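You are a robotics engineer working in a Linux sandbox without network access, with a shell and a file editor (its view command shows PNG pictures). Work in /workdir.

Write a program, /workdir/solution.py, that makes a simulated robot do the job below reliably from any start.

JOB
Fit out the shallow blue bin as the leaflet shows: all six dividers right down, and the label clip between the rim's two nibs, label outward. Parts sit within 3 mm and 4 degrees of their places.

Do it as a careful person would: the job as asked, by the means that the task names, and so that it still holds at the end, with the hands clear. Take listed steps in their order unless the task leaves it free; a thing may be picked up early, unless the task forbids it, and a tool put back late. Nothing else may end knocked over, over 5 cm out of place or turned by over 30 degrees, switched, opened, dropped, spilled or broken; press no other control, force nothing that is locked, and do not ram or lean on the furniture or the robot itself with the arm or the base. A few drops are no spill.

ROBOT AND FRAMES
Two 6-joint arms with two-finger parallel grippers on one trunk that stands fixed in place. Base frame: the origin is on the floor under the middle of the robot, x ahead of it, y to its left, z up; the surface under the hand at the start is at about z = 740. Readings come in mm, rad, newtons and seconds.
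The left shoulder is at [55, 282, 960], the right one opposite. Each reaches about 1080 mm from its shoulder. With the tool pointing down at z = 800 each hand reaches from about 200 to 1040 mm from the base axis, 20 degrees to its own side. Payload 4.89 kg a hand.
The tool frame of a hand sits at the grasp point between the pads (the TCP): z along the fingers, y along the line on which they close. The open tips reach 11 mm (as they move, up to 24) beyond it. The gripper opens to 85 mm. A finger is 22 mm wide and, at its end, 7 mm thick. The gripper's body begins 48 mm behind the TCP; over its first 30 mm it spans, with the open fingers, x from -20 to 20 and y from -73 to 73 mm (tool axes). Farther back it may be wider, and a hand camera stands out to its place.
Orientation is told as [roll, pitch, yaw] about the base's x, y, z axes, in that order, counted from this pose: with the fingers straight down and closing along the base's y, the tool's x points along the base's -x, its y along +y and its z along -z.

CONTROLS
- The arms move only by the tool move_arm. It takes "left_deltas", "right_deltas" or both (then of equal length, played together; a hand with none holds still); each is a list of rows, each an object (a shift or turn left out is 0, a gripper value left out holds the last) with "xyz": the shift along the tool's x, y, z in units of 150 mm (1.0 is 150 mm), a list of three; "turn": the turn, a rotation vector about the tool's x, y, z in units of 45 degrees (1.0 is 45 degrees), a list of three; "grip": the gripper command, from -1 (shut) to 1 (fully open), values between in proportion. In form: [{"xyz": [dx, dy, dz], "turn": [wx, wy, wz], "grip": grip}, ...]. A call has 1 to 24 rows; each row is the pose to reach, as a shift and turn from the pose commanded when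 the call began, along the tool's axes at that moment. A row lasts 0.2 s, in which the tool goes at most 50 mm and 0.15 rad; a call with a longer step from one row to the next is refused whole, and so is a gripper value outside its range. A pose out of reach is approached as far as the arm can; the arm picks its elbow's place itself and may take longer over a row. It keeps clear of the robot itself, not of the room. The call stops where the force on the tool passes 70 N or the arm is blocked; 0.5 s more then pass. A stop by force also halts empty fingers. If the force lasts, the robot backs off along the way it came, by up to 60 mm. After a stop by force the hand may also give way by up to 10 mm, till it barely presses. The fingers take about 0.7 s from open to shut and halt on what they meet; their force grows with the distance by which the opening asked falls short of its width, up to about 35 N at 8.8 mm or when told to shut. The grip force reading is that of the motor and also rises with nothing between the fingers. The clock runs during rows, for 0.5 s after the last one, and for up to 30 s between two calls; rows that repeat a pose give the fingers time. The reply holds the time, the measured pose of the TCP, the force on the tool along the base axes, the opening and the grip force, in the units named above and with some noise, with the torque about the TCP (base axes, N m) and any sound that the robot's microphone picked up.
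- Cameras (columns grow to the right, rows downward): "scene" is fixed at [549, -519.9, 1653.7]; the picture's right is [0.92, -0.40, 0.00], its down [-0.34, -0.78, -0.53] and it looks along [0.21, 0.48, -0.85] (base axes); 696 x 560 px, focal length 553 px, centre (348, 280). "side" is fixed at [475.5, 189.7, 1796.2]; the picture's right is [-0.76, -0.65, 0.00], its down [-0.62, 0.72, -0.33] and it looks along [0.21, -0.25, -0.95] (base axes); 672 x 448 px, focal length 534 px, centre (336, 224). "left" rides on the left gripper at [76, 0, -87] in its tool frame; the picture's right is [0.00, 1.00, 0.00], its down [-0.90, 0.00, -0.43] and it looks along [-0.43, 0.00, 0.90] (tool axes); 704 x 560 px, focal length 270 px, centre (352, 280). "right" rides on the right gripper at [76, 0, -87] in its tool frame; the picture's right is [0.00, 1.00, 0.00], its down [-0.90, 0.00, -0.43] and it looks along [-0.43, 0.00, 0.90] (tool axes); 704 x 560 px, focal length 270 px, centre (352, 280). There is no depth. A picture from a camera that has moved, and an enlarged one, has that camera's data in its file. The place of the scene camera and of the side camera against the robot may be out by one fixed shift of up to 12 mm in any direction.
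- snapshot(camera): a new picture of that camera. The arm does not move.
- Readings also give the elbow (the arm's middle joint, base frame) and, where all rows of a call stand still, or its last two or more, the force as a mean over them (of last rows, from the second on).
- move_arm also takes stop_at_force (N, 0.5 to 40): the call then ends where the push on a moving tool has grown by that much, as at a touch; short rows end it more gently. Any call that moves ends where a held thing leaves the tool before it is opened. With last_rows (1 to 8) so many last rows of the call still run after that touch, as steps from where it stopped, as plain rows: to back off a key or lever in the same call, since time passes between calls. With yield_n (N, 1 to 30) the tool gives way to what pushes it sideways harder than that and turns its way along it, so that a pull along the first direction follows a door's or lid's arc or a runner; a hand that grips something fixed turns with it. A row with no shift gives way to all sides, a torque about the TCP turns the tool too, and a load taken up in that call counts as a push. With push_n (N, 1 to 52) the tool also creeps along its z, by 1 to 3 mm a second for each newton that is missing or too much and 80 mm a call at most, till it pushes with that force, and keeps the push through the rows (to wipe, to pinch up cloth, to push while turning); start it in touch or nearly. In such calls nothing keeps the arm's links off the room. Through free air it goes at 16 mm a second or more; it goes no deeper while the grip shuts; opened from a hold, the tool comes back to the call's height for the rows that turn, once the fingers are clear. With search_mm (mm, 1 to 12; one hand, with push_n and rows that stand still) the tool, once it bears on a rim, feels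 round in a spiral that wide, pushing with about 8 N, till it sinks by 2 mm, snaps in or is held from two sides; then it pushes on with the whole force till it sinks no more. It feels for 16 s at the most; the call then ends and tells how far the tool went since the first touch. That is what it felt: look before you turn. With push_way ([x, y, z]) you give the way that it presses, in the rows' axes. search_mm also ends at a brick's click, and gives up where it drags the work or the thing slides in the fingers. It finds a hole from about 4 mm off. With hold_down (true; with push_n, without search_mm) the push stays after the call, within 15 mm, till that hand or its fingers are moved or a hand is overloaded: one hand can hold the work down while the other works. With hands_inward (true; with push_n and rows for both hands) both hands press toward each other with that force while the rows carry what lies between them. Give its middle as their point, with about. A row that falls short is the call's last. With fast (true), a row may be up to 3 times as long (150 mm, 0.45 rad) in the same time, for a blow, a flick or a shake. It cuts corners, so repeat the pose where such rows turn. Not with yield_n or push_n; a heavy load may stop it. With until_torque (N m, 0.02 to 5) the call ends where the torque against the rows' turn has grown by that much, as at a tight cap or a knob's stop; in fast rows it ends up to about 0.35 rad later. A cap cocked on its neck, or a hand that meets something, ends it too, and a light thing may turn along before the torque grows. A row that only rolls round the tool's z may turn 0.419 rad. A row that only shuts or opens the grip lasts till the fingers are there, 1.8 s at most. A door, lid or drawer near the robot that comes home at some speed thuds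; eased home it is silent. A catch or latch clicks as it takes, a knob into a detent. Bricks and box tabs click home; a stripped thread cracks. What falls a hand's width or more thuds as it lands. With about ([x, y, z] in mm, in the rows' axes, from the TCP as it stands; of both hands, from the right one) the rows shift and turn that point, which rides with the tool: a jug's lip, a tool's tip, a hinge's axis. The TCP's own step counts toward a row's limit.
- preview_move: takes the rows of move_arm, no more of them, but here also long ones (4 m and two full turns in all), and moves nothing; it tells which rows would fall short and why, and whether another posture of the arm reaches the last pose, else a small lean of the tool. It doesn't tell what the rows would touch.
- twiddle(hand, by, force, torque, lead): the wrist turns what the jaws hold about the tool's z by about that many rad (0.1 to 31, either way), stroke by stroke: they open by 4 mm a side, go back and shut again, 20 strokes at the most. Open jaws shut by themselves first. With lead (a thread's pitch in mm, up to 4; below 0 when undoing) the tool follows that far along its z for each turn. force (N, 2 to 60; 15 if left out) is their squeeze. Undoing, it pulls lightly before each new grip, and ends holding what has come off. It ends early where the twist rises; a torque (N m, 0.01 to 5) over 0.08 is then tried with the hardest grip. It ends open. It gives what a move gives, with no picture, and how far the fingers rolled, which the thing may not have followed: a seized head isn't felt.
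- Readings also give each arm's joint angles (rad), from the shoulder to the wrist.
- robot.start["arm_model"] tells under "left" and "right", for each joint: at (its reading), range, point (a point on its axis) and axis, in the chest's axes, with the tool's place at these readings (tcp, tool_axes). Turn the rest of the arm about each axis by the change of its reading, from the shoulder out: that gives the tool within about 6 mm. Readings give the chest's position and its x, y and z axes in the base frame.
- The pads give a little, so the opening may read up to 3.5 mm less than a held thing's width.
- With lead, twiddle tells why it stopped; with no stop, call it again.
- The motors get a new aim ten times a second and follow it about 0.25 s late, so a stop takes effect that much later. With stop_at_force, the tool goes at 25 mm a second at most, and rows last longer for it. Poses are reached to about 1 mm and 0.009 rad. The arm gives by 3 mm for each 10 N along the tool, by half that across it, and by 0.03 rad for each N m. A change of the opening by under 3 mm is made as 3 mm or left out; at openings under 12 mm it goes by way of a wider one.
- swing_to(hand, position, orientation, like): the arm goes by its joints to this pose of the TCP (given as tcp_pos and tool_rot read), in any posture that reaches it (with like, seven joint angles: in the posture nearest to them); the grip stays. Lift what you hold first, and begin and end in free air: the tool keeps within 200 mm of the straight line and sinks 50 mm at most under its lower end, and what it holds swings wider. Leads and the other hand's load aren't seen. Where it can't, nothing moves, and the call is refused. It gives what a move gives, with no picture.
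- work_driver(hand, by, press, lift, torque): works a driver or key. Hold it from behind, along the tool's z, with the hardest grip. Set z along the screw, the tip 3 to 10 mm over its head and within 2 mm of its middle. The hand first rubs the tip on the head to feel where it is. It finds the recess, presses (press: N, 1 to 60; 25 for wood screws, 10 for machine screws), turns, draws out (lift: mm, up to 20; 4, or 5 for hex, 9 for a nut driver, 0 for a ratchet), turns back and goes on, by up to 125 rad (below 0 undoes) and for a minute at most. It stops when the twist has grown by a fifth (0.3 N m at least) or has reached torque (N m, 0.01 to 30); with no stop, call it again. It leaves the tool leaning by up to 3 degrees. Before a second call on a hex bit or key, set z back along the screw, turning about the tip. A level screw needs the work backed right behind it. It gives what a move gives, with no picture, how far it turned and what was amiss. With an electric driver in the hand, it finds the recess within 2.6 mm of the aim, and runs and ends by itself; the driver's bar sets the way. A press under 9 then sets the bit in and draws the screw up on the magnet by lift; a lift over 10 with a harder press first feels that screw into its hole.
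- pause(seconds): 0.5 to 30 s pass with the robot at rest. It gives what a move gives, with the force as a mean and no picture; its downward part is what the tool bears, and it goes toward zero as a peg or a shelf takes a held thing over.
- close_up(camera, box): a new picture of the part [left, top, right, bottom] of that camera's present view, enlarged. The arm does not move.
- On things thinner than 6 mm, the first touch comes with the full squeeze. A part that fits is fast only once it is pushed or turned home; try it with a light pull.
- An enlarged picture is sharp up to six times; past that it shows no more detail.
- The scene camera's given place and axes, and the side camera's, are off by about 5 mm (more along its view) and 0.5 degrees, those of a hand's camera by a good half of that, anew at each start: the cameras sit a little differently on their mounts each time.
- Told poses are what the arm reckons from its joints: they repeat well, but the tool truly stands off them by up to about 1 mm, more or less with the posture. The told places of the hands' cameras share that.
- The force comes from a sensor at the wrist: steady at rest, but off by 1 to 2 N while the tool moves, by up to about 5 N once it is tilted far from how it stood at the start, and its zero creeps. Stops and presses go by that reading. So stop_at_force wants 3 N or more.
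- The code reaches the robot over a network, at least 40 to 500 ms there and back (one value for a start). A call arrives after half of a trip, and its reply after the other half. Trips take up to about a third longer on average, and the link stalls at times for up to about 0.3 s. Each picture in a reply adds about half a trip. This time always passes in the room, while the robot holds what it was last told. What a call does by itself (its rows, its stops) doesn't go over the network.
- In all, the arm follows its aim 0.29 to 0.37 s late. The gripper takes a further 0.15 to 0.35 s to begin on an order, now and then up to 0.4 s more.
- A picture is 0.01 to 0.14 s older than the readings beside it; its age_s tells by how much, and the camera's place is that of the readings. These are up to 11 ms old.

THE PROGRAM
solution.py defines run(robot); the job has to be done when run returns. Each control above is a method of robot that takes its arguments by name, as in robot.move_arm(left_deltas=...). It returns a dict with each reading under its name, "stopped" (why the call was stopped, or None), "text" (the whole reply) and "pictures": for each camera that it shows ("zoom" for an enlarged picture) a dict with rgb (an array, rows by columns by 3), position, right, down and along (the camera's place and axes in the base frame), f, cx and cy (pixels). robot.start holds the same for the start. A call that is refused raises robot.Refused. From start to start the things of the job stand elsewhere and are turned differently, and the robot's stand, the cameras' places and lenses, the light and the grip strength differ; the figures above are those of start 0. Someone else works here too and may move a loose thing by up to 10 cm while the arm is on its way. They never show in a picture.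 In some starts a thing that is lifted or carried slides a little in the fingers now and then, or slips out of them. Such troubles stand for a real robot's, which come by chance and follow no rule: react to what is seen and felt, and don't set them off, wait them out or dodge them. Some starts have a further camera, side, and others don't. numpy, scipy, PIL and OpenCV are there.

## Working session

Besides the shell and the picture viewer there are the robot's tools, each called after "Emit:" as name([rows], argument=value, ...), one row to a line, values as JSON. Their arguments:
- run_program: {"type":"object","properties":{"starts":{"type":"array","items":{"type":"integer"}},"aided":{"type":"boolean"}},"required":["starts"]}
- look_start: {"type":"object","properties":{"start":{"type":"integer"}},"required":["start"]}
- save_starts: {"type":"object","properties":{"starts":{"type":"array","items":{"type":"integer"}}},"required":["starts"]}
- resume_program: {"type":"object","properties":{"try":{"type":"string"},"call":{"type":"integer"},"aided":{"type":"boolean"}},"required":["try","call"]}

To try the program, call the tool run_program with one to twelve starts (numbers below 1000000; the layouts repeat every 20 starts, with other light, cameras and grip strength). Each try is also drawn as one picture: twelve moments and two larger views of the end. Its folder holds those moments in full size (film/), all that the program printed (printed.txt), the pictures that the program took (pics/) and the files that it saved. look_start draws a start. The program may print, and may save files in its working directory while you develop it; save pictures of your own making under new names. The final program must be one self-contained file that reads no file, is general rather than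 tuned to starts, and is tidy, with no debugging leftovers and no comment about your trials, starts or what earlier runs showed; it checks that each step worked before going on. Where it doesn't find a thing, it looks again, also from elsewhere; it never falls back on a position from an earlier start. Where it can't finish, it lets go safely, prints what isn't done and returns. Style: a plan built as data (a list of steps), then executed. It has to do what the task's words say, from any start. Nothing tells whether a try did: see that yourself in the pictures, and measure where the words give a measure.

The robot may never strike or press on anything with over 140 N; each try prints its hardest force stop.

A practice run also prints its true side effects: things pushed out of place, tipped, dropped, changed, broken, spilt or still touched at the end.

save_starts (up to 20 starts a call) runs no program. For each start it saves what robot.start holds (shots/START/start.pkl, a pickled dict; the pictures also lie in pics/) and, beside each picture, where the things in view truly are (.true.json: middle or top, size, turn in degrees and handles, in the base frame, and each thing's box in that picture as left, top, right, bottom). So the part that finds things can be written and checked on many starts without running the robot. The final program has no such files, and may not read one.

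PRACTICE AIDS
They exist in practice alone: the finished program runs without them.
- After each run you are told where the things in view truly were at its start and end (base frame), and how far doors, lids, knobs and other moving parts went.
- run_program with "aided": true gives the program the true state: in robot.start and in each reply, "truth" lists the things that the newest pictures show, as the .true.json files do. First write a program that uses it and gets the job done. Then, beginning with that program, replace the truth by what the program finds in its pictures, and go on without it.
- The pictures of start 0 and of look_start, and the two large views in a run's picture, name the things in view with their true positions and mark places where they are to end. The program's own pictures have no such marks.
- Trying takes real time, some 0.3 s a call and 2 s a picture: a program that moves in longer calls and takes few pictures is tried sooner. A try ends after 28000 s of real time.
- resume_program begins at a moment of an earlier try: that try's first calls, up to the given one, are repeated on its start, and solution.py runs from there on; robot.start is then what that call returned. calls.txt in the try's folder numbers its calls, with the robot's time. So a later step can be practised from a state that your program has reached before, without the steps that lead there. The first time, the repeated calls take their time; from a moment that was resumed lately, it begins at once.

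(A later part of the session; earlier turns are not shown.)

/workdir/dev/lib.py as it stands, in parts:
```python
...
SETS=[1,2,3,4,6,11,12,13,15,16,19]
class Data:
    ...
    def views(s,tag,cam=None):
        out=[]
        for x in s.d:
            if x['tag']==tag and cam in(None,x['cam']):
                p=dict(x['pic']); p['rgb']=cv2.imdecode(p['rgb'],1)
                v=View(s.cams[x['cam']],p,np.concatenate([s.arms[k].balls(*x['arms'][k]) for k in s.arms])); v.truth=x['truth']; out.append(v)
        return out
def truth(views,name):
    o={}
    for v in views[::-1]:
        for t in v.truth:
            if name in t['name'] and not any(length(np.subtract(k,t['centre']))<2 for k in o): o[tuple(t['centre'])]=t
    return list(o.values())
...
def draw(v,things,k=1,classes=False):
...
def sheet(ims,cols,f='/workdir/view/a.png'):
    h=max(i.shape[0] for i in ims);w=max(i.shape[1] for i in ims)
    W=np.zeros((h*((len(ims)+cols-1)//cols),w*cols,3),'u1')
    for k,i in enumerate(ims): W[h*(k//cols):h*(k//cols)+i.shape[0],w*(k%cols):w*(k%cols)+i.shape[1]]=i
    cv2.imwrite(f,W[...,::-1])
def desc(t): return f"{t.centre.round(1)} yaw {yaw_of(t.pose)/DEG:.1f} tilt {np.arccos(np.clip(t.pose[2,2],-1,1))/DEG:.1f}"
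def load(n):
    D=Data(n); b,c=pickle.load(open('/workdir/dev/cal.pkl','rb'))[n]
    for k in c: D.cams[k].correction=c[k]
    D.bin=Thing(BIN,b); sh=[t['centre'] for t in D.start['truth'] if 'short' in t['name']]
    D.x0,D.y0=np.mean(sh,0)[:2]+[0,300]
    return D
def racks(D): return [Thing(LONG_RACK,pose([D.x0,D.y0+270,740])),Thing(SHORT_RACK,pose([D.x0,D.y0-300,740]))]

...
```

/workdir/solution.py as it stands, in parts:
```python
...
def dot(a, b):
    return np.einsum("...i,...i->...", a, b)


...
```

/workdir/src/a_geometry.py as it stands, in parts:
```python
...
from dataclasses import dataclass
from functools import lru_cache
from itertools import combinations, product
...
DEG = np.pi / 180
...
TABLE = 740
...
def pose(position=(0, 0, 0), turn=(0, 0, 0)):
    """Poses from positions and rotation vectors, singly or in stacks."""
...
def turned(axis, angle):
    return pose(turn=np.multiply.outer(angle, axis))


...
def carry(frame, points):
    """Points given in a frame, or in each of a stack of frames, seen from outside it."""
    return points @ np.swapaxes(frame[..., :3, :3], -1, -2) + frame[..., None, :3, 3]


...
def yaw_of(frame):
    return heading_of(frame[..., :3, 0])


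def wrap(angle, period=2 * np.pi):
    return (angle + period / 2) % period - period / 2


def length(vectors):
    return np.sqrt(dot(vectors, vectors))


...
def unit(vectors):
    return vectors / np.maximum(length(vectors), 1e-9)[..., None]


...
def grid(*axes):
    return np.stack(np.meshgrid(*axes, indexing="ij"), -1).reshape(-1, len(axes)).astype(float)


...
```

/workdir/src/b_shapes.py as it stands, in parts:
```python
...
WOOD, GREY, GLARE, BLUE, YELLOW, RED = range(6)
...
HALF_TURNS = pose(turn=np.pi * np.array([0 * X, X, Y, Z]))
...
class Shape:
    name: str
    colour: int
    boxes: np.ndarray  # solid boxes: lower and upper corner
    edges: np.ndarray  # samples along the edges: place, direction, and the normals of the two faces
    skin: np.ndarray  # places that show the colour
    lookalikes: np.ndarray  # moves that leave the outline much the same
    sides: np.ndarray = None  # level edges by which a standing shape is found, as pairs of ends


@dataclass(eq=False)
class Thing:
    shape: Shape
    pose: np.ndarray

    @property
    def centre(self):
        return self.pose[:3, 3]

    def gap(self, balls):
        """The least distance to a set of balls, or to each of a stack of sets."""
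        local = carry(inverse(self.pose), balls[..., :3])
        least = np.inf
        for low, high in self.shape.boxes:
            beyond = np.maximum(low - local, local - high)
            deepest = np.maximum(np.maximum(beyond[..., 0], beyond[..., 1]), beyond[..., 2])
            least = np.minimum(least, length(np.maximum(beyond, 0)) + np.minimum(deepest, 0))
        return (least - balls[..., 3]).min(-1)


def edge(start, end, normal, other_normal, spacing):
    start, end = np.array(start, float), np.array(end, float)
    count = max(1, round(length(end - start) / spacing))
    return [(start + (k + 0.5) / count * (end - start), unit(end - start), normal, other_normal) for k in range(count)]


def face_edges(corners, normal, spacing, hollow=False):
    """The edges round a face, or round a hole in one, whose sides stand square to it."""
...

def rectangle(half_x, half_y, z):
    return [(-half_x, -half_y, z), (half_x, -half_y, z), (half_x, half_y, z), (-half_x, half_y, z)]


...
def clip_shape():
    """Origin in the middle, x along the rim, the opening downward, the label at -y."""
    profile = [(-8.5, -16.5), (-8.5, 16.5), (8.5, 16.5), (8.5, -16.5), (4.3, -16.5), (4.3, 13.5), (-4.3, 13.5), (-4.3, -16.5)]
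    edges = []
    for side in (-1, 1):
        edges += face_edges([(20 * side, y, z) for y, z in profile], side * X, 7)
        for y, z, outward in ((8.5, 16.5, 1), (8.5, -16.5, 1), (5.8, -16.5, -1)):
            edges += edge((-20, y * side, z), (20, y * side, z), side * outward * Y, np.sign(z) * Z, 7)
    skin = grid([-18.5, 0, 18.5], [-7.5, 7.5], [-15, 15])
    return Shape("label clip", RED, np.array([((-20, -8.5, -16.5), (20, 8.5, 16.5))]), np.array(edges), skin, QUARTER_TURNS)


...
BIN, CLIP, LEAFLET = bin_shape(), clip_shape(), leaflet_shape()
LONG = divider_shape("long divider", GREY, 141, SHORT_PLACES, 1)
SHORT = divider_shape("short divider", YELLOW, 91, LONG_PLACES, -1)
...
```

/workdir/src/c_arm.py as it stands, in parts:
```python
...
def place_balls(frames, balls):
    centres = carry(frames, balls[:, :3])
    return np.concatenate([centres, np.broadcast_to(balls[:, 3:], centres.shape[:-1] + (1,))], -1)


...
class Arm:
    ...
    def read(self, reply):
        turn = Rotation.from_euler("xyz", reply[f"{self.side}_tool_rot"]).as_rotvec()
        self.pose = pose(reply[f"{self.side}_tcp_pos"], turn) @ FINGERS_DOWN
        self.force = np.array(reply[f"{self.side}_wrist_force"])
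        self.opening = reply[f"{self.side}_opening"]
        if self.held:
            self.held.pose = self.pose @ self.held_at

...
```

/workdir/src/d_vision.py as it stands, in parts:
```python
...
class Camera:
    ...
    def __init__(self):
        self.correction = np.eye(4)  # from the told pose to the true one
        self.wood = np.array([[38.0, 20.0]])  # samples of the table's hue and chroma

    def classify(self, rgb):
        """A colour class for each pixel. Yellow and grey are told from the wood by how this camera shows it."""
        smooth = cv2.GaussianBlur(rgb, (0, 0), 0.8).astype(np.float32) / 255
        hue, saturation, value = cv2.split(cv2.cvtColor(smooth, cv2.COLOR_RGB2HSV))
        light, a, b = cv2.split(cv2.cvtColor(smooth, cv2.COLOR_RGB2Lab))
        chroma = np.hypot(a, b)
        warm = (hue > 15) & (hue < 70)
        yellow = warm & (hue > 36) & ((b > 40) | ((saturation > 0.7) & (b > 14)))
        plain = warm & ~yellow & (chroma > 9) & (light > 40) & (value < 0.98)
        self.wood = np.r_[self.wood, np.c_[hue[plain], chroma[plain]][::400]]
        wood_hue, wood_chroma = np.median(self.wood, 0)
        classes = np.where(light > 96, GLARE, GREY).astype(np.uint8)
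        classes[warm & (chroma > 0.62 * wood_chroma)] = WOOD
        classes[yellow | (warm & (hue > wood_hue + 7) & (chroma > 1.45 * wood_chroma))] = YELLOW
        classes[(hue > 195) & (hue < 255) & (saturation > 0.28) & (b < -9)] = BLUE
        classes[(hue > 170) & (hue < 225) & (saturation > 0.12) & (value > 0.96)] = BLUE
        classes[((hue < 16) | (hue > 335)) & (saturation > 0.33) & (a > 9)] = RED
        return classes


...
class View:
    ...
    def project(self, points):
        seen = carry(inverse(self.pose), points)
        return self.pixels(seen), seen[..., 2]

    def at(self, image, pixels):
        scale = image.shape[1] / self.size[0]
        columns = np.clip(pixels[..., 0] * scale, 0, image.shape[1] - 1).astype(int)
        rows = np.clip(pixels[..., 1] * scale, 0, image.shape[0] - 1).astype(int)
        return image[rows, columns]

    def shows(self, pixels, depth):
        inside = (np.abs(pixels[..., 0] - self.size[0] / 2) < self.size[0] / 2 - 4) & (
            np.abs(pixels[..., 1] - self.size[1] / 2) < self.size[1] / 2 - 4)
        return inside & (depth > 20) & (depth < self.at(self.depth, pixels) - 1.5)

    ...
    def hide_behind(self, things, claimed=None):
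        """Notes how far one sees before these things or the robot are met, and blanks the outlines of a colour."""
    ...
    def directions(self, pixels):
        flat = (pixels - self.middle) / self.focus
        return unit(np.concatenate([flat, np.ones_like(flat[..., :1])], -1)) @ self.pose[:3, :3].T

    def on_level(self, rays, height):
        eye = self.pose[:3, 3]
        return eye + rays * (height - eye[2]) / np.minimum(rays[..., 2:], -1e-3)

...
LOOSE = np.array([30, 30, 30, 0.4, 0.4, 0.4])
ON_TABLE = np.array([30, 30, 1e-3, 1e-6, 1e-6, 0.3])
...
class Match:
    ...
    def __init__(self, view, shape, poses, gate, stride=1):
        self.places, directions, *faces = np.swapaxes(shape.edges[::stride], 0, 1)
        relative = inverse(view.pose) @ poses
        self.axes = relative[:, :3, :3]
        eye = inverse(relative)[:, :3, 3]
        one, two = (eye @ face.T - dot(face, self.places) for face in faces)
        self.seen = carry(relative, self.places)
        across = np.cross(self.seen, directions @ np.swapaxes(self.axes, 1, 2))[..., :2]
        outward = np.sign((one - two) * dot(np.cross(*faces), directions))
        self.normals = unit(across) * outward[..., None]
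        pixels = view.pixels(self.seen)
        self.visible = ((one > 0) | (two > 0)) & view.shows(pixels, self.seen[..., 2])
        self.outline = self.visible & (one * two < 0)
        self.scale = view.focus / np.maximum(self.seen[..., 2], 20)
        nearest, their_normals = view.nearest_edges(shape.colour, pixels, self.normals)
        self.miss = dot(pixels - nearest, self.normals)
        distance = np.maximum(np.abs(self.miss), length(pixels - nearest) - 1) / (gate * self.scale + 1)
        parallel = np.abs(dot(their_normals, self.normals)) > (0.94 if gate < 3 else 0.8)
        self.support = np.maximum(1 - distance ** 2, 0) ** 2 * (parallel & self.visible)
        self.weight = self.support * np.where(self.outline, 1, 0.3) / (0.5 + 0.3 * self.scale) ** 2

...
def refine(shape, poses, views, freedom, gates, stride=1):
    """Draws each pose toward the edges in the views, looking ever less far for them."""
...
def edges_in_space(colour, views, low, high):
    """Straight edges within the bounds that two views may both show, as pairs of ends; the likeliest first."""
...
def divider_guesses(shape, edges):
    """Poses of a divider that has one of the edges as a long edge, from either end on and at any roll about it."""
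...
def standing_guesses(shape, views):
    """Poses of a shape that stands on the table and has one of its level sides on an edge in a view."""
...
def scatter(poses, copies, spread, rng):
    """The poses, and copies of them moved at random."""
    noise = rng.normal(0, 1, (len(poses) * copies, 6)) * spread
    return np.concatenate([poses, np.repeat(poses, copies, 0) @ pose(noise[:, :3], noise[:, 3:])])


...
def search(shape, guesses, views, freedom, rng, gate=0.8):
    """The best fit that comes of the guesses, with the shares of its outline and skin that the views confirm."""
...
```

View /workdir/view/a.png

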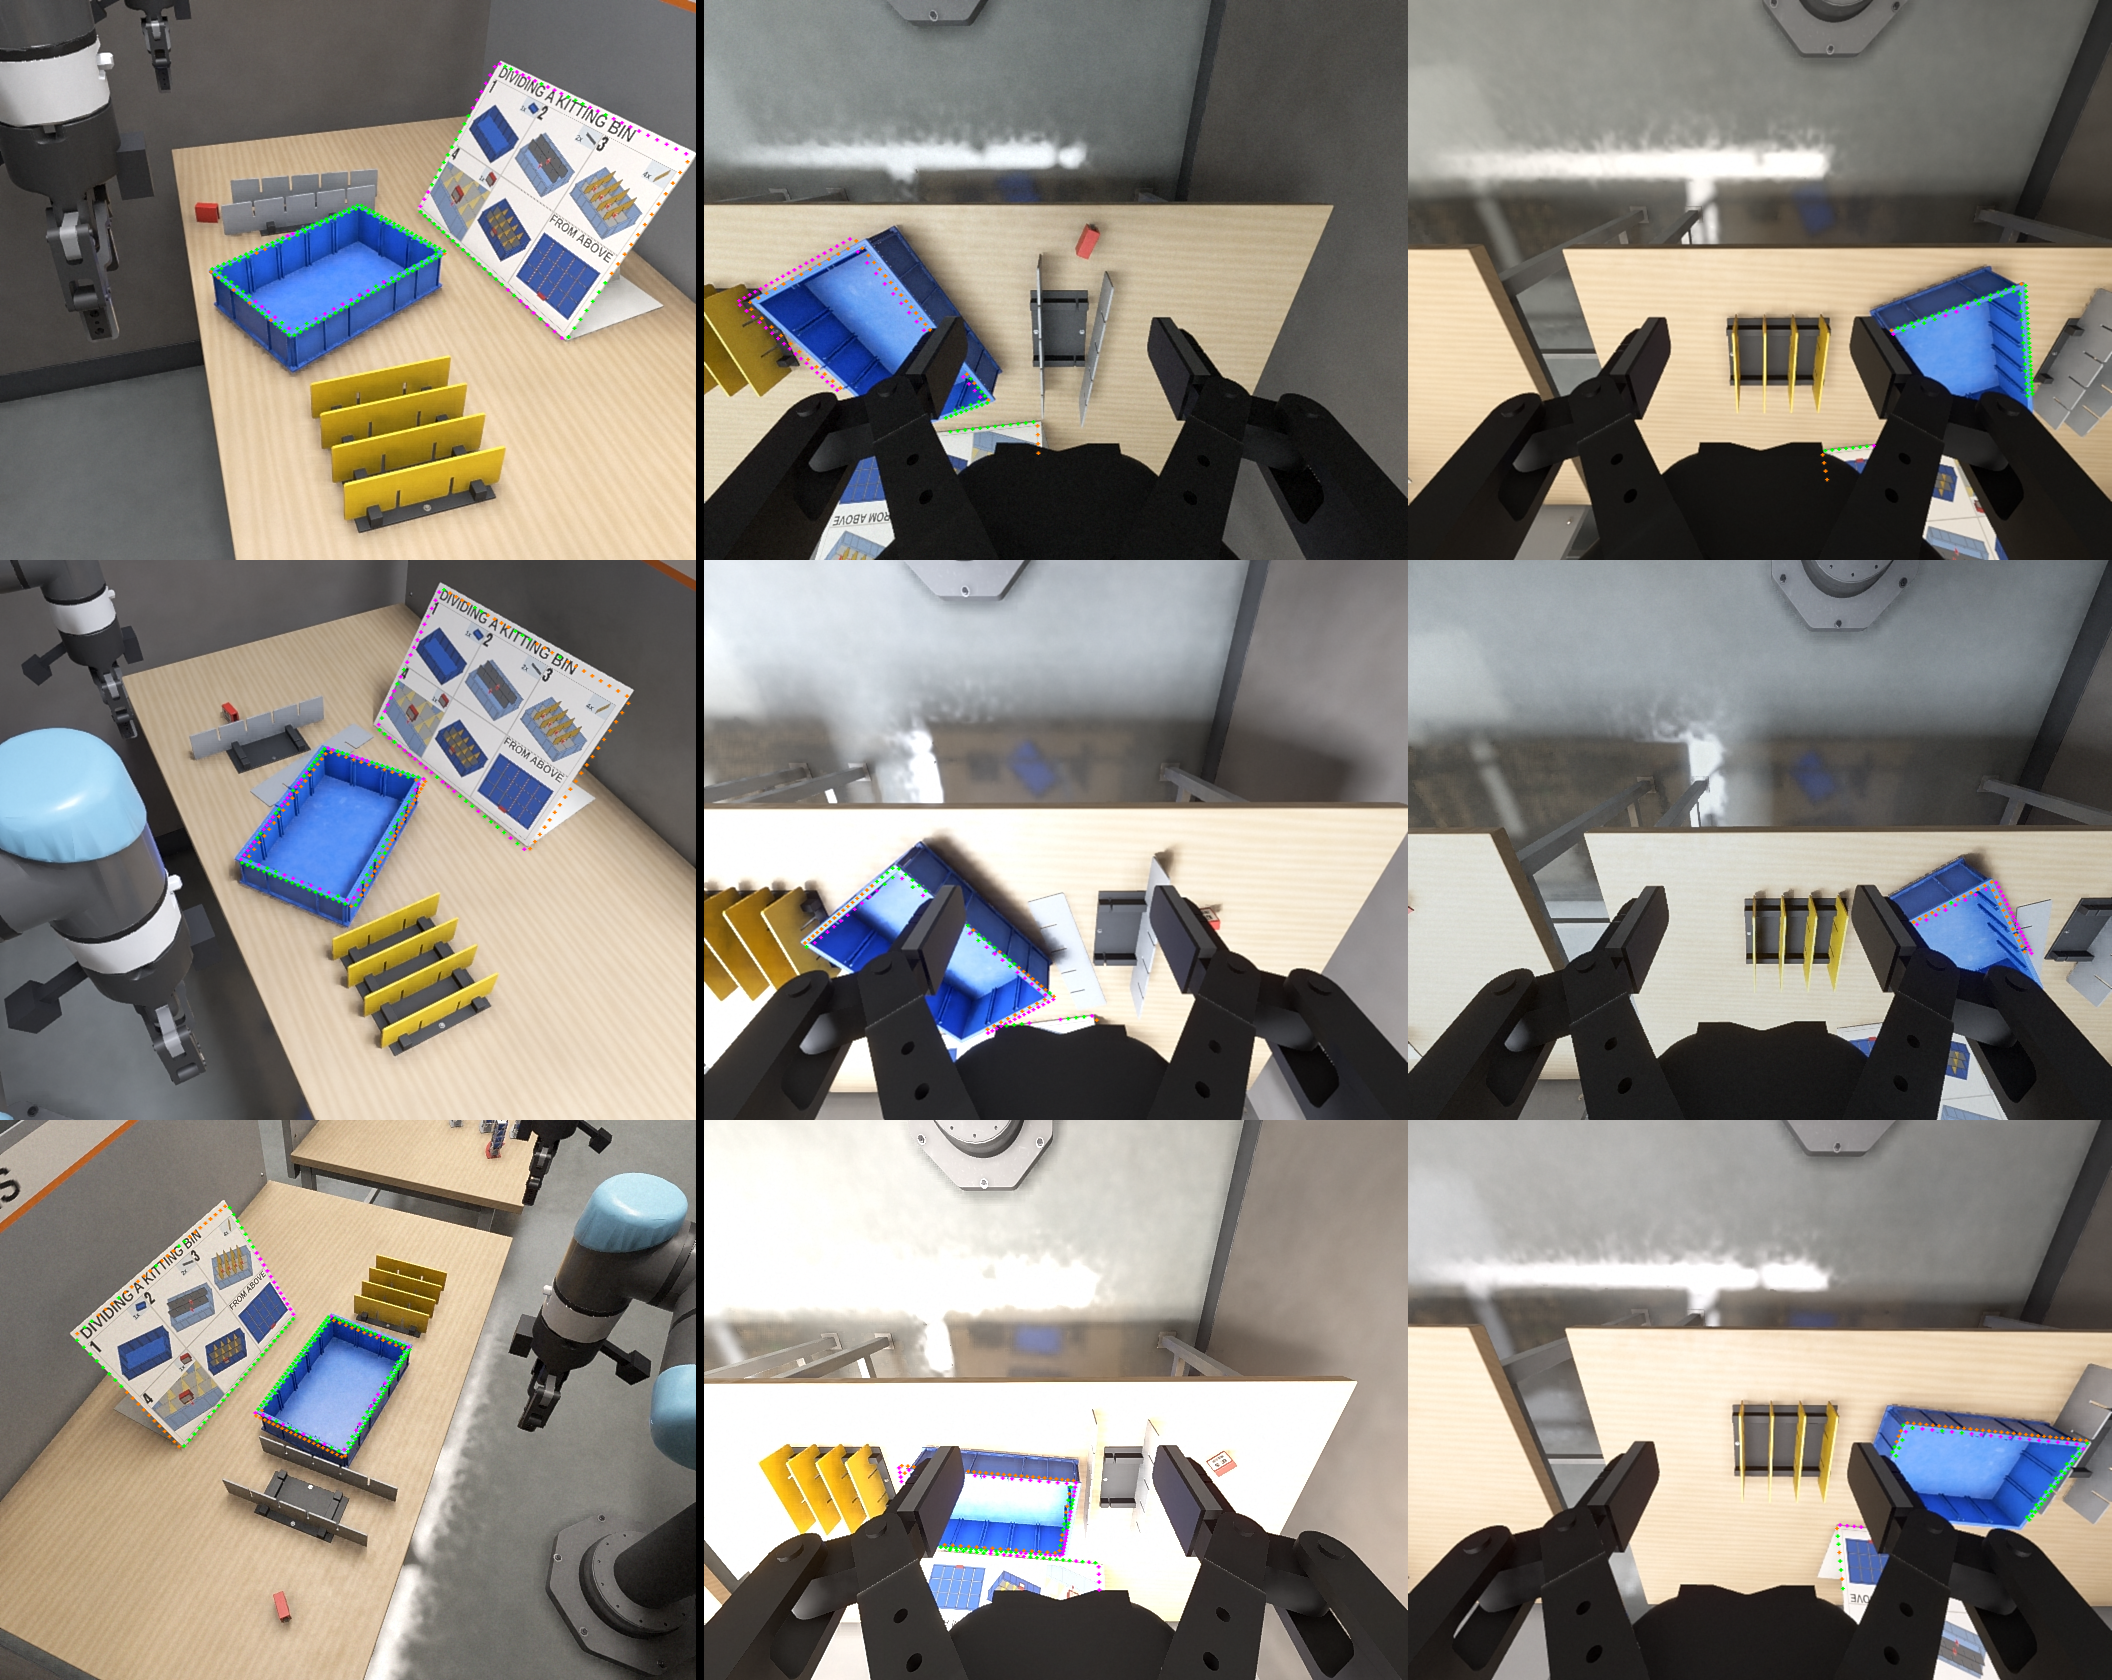

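```bash
cd /workdir && python - <<'E'
s=open('src/b_shapes.py').read()
s=s.replace('''as pairs of ends
''','''as pairs of ends

    @cached_property
    def balls(self):
        """Small balls over the faces of the boxes."""
        centres = []
        for low, high in self.boxes:
            inset = np.minimum(1.5, (high - low) / 2)
            lattice = grid(*(np.linspace(a, b, int(np.ceil((b - a) / 12)) + 1) for a, b in zip(low + inset, high - inset)))
            centres.append(lattice[np.minimum(lattice - low, high - lattice).min(1) < 1.6])
        return np.c_[np.concatenate(centres), np.full(sum(map(len, centres)), 1.5)]
''')
s=s.replace('''    def gap(self''','''    @property
    def balls(self):
        return place_balls(self.pose, self.shape.balls)

    def gap(self''')
open('src/b_shapes.py','w').write(s)
s=open('src/a_geometry.py').read().replace('import lru_cache','import cached_property, lru_cache'); open('src/a_geometry.py','w').write(s)
s=open('src/d_vision.py').read()
s+='''

def hide(views, things, claimed=None):
    for view in views:
        view.hide_behind(things, claimed)


def can_rest(shape, poses, things, slack):
    """Whether a shape in these poses would touch the table or a thing without cutting into any."""
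    balls = place_balls(poses, np.c_[shape.skin, np.zeros(len(shape.skin))])
    gaps = [balls[..., 2].min(-1) - TABLE] + [thing.gap(balls) for thing in things]
    return (np.min(gaps, 0) > -slack) & (np.min(gaps, 0) < 14 + slack)


def find_dividers(shape, count, views, low, high, known, rng):
    """Up to so many dividers within the bounds, the plainest first."""
    found = []
    while len(found) < count:
        hide(views, known + found, shape.colour)
        edges = edges_in_space(shape.colour, views, low, high)
        guesses = divider_guesses(shape, edges[length(edges[:, 1] - edges[:, 0]) < 2 * shape.boxes[0, 1, 0] + 15][:50])
        guesses = guesses[can_rest(shape, guesses, known + found, 3)]
        if not len(guesses):
            break
        divider, outline, skin = search(shape, guesses, views, LOOSE, rng)
        divider.dev = (outline, skin)
        if outline < 0.45 or outline + skin < 1.4:
            break
        found.append(divider)
    for divider in found:
        hide(views, [thing for thing in known + found if thing is not divider])
        guesses = scatter(divider.pose[None], 60, (2, 2, 2, 0.1, 0.01, 0.01), rng)
        again = search(shape, guesses, views, LOOSE, rng)
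        divider.pose = again[0].pose
        divider.dev += again[1:]
    return found
'''
open('src/d_vision.py','w').write(s)
E
cat > dev/t4.py <<'E'
exec(open('/workdir/dev/lib.py').read())
rng=np.random.default_rng(0)
only=sys.argv[1:];leaf=pickle.load(open('dev/leaf.pkl','rb'))
ims=[];good=[];N=0;T0=time.time();rej=[]
for n in SETS:
    if only and not any(o.rstrip('01').rstrip('abcdefghijklmnopqrstuvwxyz')==str(n) for o in only): continue
    D=load(n); vs=D.views('bin'); hide(vs,[D.bin]); L,o,s=search(LEAFLET,scatter(leaf[n][None],100,ON_TABLE/5,rng),vs,ON_TABLE,rng,1.5); R=[];m=[]
    for tag,r in zip(('long','short'),racks(D)):
        vs=D.views(tag); hide(vs,[D.bin,L],GREY); G=standing_guesses(r.shape,vs); G=G[length(G[:,:3,3]-r.centre)<250]
        t,o2,s2=search(r.shape,G,vs,ON_TABLE,rng); R.append(t); m+=[(t.centre-r.centre)[:2].round(1),round(wrap(yaw_of(t.pose)/DEG,180),1),'%.2f %.2f'%(o2,s2)]
    if not only: print(n,'leaf %.2f'%o,*m)
    for tag in('long','short','dlong0','dlong1','dshort1','dshort0'):
        if only and f'{n}{tag}' not in only: continue
        vs=D.views(tag)
        if not vs: continue
        sh=LONG if 'long' in tag else SHORT
        ray=[(v.pose[:3,3],v.pose[:3,:3]@unit(np.array([0,-np.tan(15.5*DEG),1]))) for v in vs]
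        c=np.mean([p+d*(770-p[2])/d[2] for p,d in ray],0)
        T=truth(vs,sh.name); near=[t for t in T if np.abs(np.array(t['centre'])-c)[:2].max()<130]
        msgs=[]; left=list(near)
        found=find_dividers(sh,len(T),vs,c-[200,170,36],c+[200,170,110],[D.bin,L]+R,rng)
        for t in found:
            e=[length(t.centre-u['centre']) for u in T]; u=T[int(np.argmin(e))]
            tilt=np.arccos(np.clip(t.pose[2,2],-1,1))/DEG
            if min(e)<5 and abs(tilt-u['tilt'])<6: good.append((min(e),*t.dev[2:],*(t.centre-u['centre']))); left=[x for x in left if x is not u]
            else: msgs.append(f'FALSE {desc(t)} {np.array(t.dev)} nearest {u["centre"]} {u["tilt"]}')
        if left: msgs.append(f'missing {[(u["centre"],u["tilt"]) for u in left]}')
        if msgs or only: print('  ',n,tag,*msgs,sep=' | '); ims+=[draw(v,found+R,1.6)[20:520,220:920] for v in vs]
g=np.array(good); print(len(g),'err',np.percentile(g[:,0],[50,90,100]),g[:,3:].mean(0),g[:,3:].std(0),'o',np.percentile(g[:,1],[0,5,10,50]),'s',np.percentile(g[:,2],[0,5,10,50]),'t',(time.time()-T0))
if ims: sheet(ims[:12],3)
E
python dev/t4.py
```

```text
1 leaf 0.80 [-2.2 -0.4] -0.3 0.41 1.00 [-55.3 246.2] 25.4 0.00 0.06
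   | 1 | dlong1 | FALSE [855.  292.9 736. ] yaw -179.6 tilt 80.7 [0.71 1.   0.6  1.  ] nearest [855.0, 292.0, 741.0] 90 | missing [([855.0, 292.0, 741.0], 90)]
2 leaf 0.85 [-2.5  0.6] 0.5 0.55 1.00 [ 26.3 232.8] 36.2 0.00 0.10
3 leaf 0.78 [-2.8 -0.8] -0.1 0.55 1.00 [-1.2  2.1] -0.4 0.23 0.56
4 leaf 0.70 [-2.  -1.1] -0.0 0.49 1.00 [-15.9 242.3] -1.3 0.00 0.00
6 leaf 0.73 [-1.2 -1.4] -0.5 0.48 1.00 [-17.5 226.6] -53.1 0.41 0.55
   | 6 | short | missing [([860.0, -125.0, 774.0], 0)]
   | 6 | dshort1 | missing [([860.0, -125.0, 774.0], 0)]
11 leaf 0.86 [-0.8  1.7] -0.3 0.41 1.00 [ 52.  227.3] 30.6 0.00 0.45
   | 11 | dshort1 | FALSE [ 809.3 -171.9  781.3] yaw -0.9 tilt 3.4 [0.8 1.  0.5 1. ] nearest [810.0, -175.0, 774.0] 0
12 leaf 0.72 [-2.1 -2. ] -0.1 0.52 0.99 [ 35.5 241.9] 84.8 0.00 0.00
13 leaf 0.81 [-2.3  0.7] -0.3 0.51 1.00 [-256.3   54.5] -24.8 0.08 0.78
   | 13 | dshort1 | missing [([812.0, -149.0, 770.0], 0)]
   | 13 | dshort0 | FALSE [ 805.7 -353.4  801.7] yaw -0.5 tilt 80.6 [0.52 0.92 0.6  0.87] nearest [810.0, -375.0, 774.0] 0
15 leaf 0.77 [-0.3  0.4] -0.0 0.47 1.00 [-44.8 212.7] 45.7 0.00 0.00
16 leaf 0.83 [-2.1 -1.3] -0.3 0.48 1.00 [ -8.8 213.7] 10.3 0.00 0.27
19 leaf 0.83 [-1.2  1. ] 0.4 0.43 1.00 [ 1.  -5.2] 0.1 0.26 0.56
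164 err [1.79 2.98 4.22] [ 0.24 -0.26  1.24] [0.86 0.91 1.06] o [0.54 0.62 0.66 0.78] s [0.   0.87 0.93 1.  ] t 80.60251188278198
```

```bash
cd /workdir && sed -i "s/R.append(t); m+=/R.append(t if tag=='long' else r); m+=/" dev/t4.py && python dev/t4.py 6short 13dshort1 13dshort0 1dlong1
```

```text
   | 1 | dlong1 | missing [([855.0, 292.0, 741.0], 90)]
   | 6 | short | missing [([860.0, -125.0, 774.0], 0)]
   | 13 | dshort1 | missing [([812.0, -149.0, 770.0], 0)]
   | 13 | dshort0
9 err [2.04 2.46 2.56] [-0.47 -0.61  1.58] [0.45 0.45 0.52] o [0.59 0.63 0.68 0.75] s [0.   0.37 0.74 0.99] t 8.543684005737305
```

View /workdir/view/a.png

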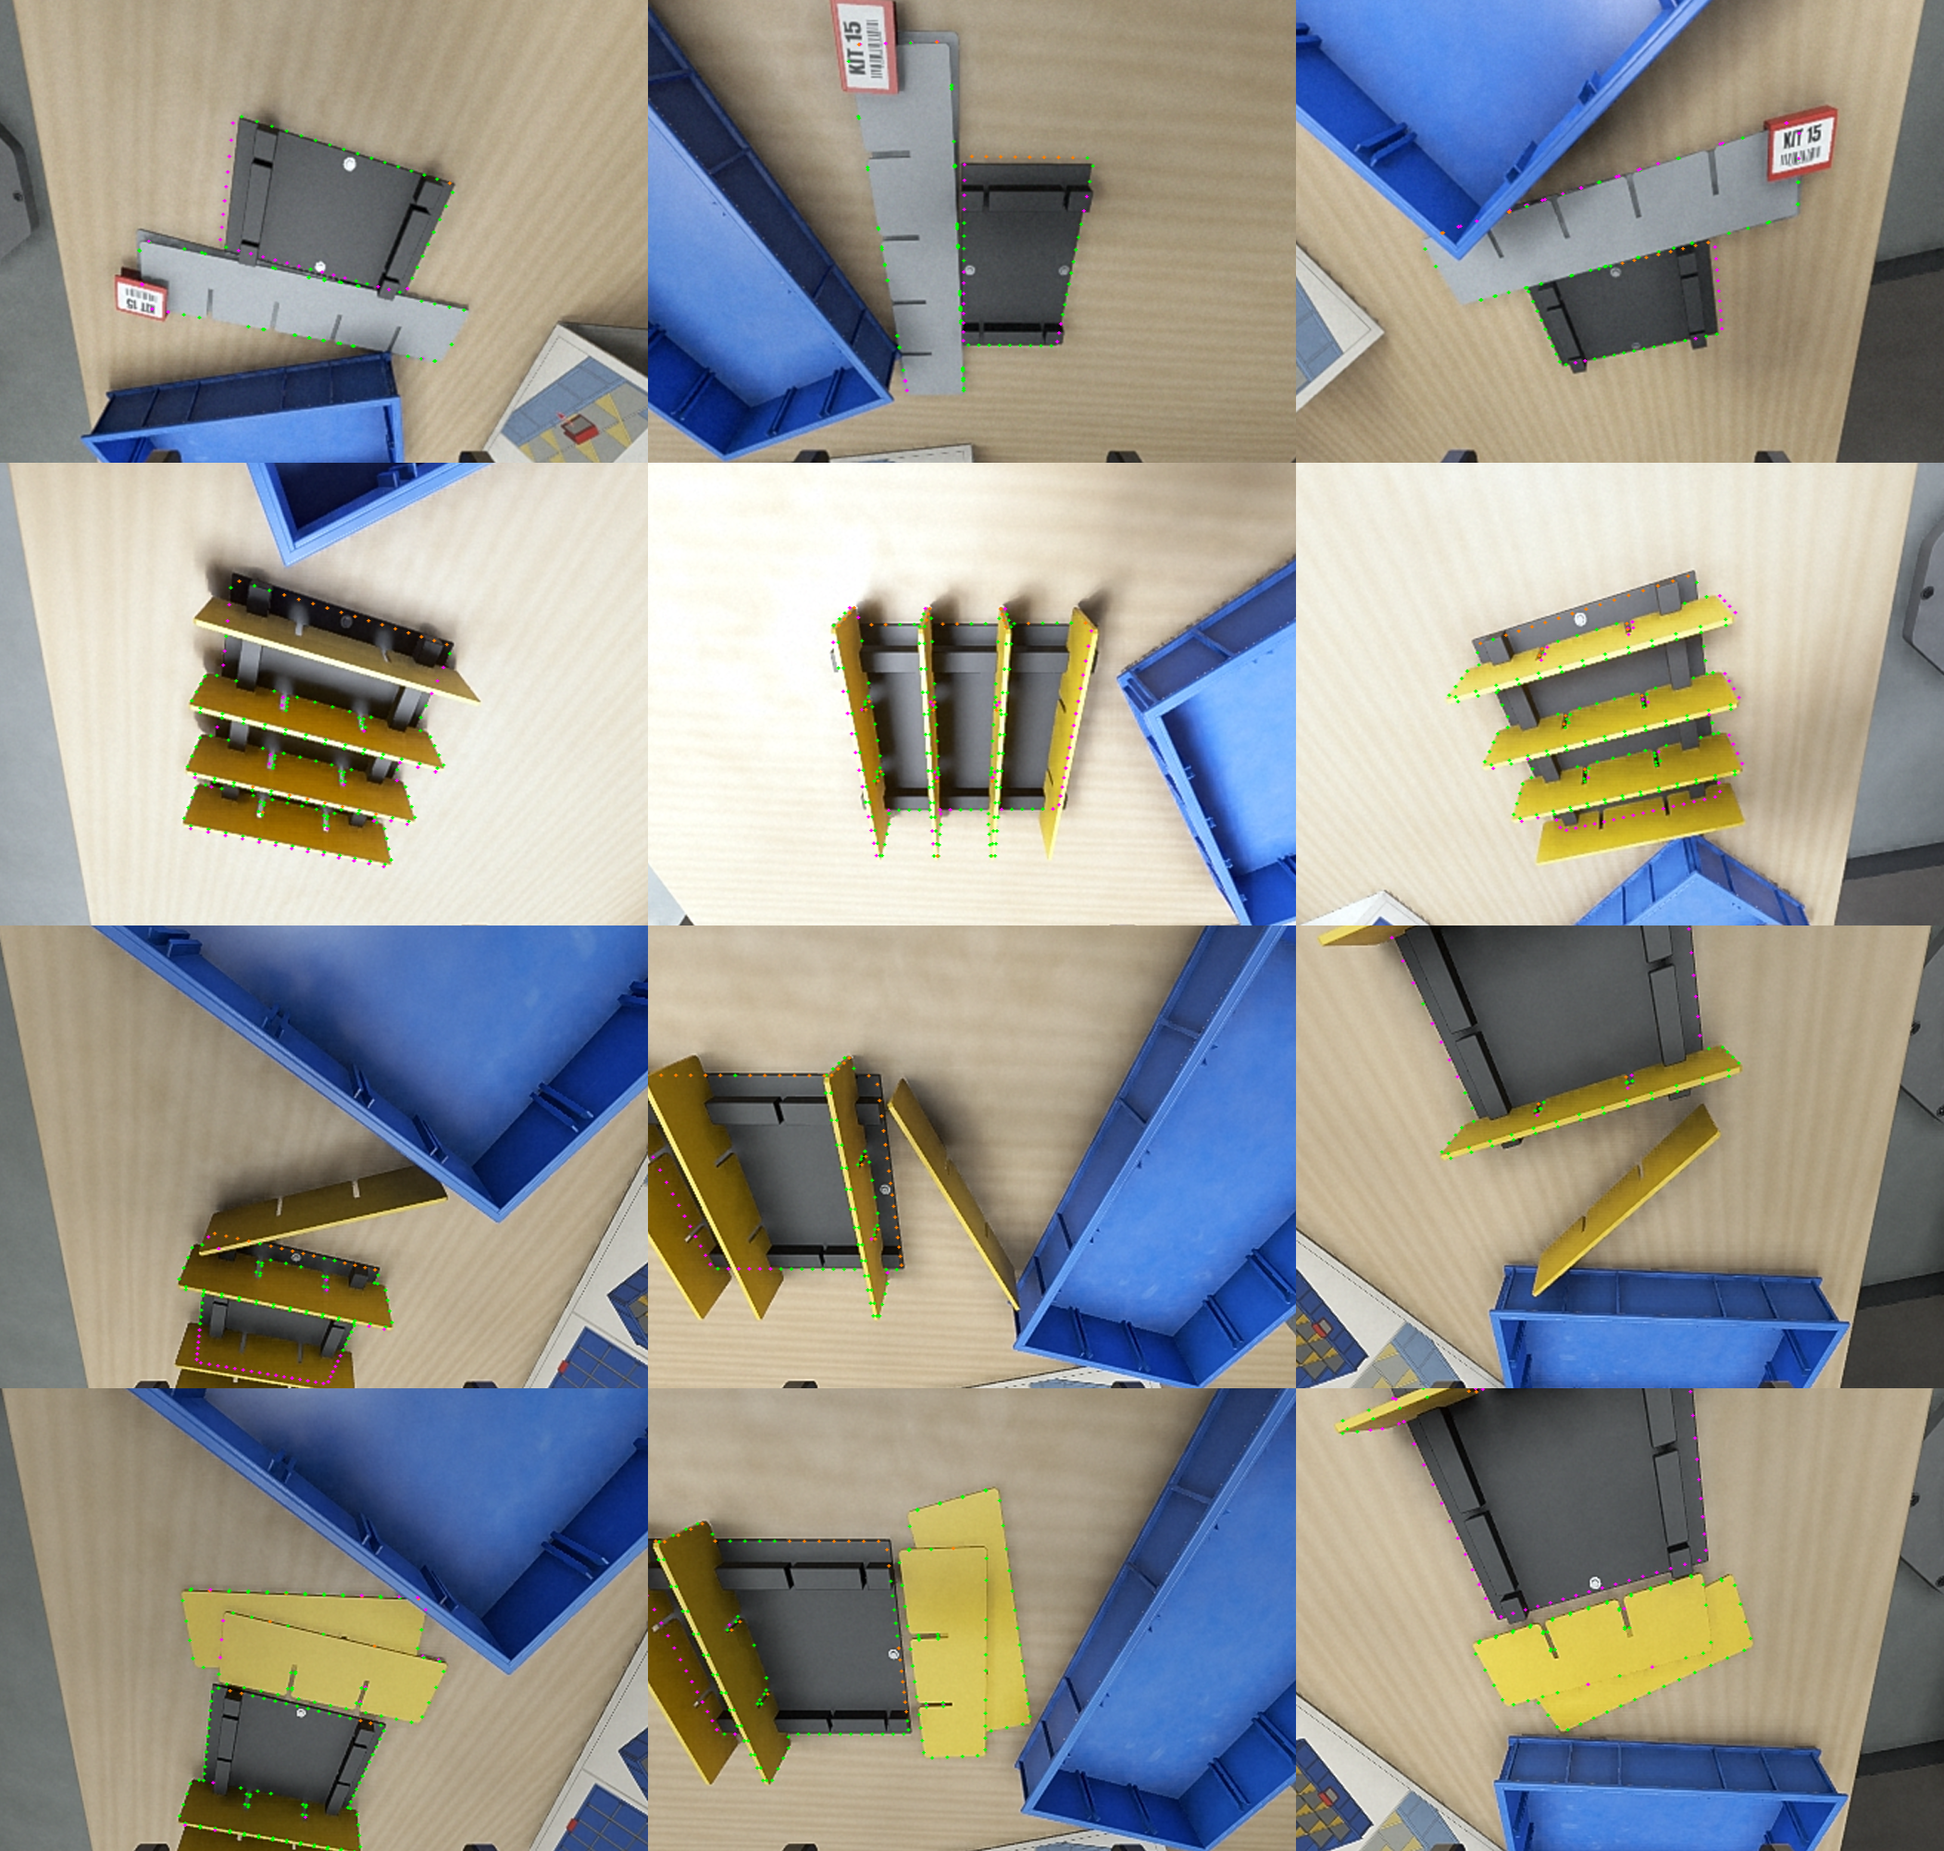

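```bash
cd /workdir && python - <<'E'
s=open('src/b_shapes.py').read()
s=s.replace('80, 45)','78, 45)').replace('80, 90)','78, 92)')
a=s.index('    profile = [(-8.5'); b=s.index('    skin = grid([-18.5')
s=s[:a]+'''    outside = [(-8.5, -16.5), (-8.5, 16.5), (8.5, 16.5), (8.5, -16.5)]
    inside = [(-4.3, -16.5), (-4.3, 13.5), (4.3, 13.5), (4.3, -16.5)]
    edges = drawn(face_edges([(x, -8.5, z) for x, z, _ in rectangle(17, 12, 0)], -Y, 5, hollow=True))
    for side in (-1, 1):
        end = face_edges([(20 * side, y, z) for y, z in outside], side * X, 5)
        end += drawn(face_edges([(20 * side, y, z) for y, z in inside], side * X, 3, hollow=True))
        edges += [sample for sample in end if sample[0][2] > -16.4]
        for z in (-16.5, 16.5):
            edges += edge((-20, 8.5 * side, z), (20, 8.5 * side, z), side * Y, np.sign(z) * Z, 5)
        edges += drawn(edge((-20, 5.8 * side, -16.5), (20, 5.8 * side, -16.5), -Z, -side * Y, 5))
'''+s[b:]
s=s.replace('''def rectangle(''','''def drawn(edges):
    """The same edges as mere lines on their first face, seen only where that face is."""
    return [(place, direction, normal, unit(normal + 0.01 * other)) for place, direction, normal, other in edges]


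def rectangle(''')
open('src/b_shapes.py','w').write(s)
s=open('src/d_vision.py').read()
s=s.replace('np.sign((one - two) * dot(','np.sign(one * dot(')
s=s.replace('np.array([[38.0, 20.0]])  # samples of the table\'s hue and chroma','np.array([[38, 0.25, 20]])  # samples of the table\'s hue, saturation and chroma')
s=s.replace('np.c_[hue[plain], chroma[plain]]','np.c_[hue[plain], saturation[plain], chroma[plain]]').replace('wood_hue, wood_chroma = ','wood_hue, wood_saturation, wood_chroma = ')
s=s.replace('''        classes[yellow | (warm & (hue > wood_hue + 7) & (chroma > 1.45 * wood_chroma))] = YELLOW
''','''        yellow |= warm & (hue > wood_hue + 7) & (chroma > 1.45 * wood_chroma)
        yellow |= warm & (hue > 35) & (saturation > 0.1 + 1.5 * wood_saturation) & (b > 14)
        classes[yellow] = YELLOW
''')
s+='''

def red_spots(views, low, high):
    """Places within the bounds where the views agree on something red, the best first."""
    spots = [np.zeros((0, 3))]
    for view in views:
        _, _, stats, middles = cv2.connectedComponentsWithStats(
            cv2.morphologyEx((view.classes == RED).astype(np.uint8), cv2.MORPH_CLOSE, np.ones((5, 5))))
        for height in TABLE + np.arange(10, 100, 6):
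            places = view.on_level(view.directions(stats[1:, :2] + stats[1:, 2:4] / 2), height)
            pixels, depth = view.project(places)
            size = stats[1:, 2:4].max(1) * depth / view.focus
            spots.append(places[view.shows(pixels, depth) & (size > 12) & (size < 85)])
    spots = np.concatenate(spots)
    spots = spots[(spots > low).all(1) & (spots < high).all(1)]
    around = spots[:, None] + grid(*[(-12, 0, 12)] * 3)
    votes = -(spots[:, 2] - TABLE) / 300
    for view in views:
        evidence = view.evidence(RED, around)
        votes += np.minimum((evidence > 0).mean(1), 0.3) * 3 - 0.5 * (evidence < 0).mean(1)
    return spots[np.argsort(-votes)][:(votes > 0.3).sum()]


def label_lead(clip, views):
    """How much less red the side that is taken for the label's is than the other one; about 0 if neither is seen."""
    lead = weight = 0
    for view, side in product(views, (-1, 1)):
        facing = side * unit(view.pose[:3, 3] - clip.centre) @ clip.pose[:3, 1]
        if facing > 0.15:
            pixels, depth = view.project(carry(clip.pose, grid(np.linspace(-13, 13, 7), [8.5 * side], (-7, -2, 2, 7))))
            red = view.at(view.classes, pixels[view.shows(pixels, depth)]) == RED
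            lead += facing * side * (2 * red.sum() - len(red))
            weight += facing * len(red)
    return lead / (weight + 2)


def find_clip(spot, views, rng):
    """The clip near a spot, on whichever side it lies, or None."""
    rests = np.concatenate([turned(X, np.arange(0, 180, 30) * DEG), turned(Y, np.arange(30, 180, 30) * DEG)])
    guesses = (pose(spot) @ turned(Z, np.arange(0, 180, 10) * DEG)[:, None] @ rests).reshape(-1, 4, 4)
    guesses = refine(CLIP, scatter(guesses, 1, (3, 3, 3, 0.1, 0.1, 0.1), rng), views, LOOSE, (12, 8, 5), stride=3)
    clip, outline, skin = search(CLIP, guesses, views, LOOSE, rng, gate=1.2)
    lead = label_lead(clip, views)
    if lead < 0:
        clip.pose = clip.pose @ HALF_TURNS[3]
    clip.dev = outline, skin, lead
    return clip if outline > 0.4 and skin > 0.6 and abs(lead) > 0.3 else None
'''
open('src/d_vision.py','w').write(s)
E
cat > dev/t7.py <<'E'
exec(open('/workdir/dev/lib.py').read())
rng=np.random.default_rng(0);leaf=pickle.load(open('dev/leaf.pkl','rb'));ims=[]
for n in SETS:
    D=load(n);K=[D.bin,Thing(LEAFLET,leaf[n])]+racks(D)
    for wide,tag in(('long','clip'),('dclip','dclipz')):
        ws=D.views(wide); vs=D.views(tag); hide(ws+vs,K); T=truth(vs+ws,'clip')[0]; t0=time.time()
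        sp=red_spots(ws,[300,-700,0],[1200,800,900])[0]; sp2=red_spots(vs,sp-50,sp+50)[0]
        c=find_clip(sp2,vs,rng)
        print(n,tag,(sp-T['centre']).round(),(sp2-T['centre']).round(),T['yaw'],T['tilt'],c and ((c.centre-T['centre']).round(1),desc(c).split(']')[1],np.array(c.dev)),round(time.time()-t0,1))
        if tag=='dclipz' or n==12: ims+=[draw(vs[1],[c] if c else [],.6)]
sheet(ims,4)
E
python dev/t7.py
```

```text
1 clip [ 4.  2. 18.] [-0.  1.  0.] 158.0 0 (array([-0.3, -0.9,  1.6]), ' yaw 158.3 tilt 0.8', array([0.91, 0.97, 0.93])) 0.3
1 dclipz [ 1. -7. -5.] [  1.  -8. -11.] 180.0 8 (array([-0.4, -1.6,  1.2]), ' yaw -179.5 tilt 8.4', array([0.84, 0.89, 0.93])) 0.3
2 clip [-2.  8. -6.] [ 3. -1. -6.] 43.0 0 (array([-1.1, -0.3,  1.5]), ' yaw 43.3 tilt 0.8', array([0.83, 0.94, 0.9 ])) 0.3
2 dclipz [ 4.  3. -8.] [ 2.  5. -8.] -54.0 90 (array([-0.2, -0.3,  1.4]), ' yaw 22.5 tilt 89.9', array([0.96, 1.  , 0.93])) 0.3
3 clip [ 2.  2. -6.] [ 0.  4. -6.] 151.0 0 (array([-0.7,  0.6,  0.4]), ' yaw 150.6 tilt 0.1', array([0.9 , 0.94, 0.93])) 0.3
3 dclipz [-2.  8. -3.] [-1. -5.  9.] -97.0 90 (array([-0.4,  1.2,  0.4]), ' yaw -97.7 tilt 90.7', array([0.93, 0.91, 0.97])) 0.3Traceback (most recent call last):
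  File "/workdir/dev/t7.py", line 7, in <module>
    sp=red_spots(ws,[300,-700,0],[1200,800,900])[0]; sp2=red_spots(vs,sp-50,sp+50)[0]
                                                         ~~~~~~~~~~~~~~~~~~~~~~~~~^^^
IndexError: index 0 is out of bounds for axis 0 with size 0
```

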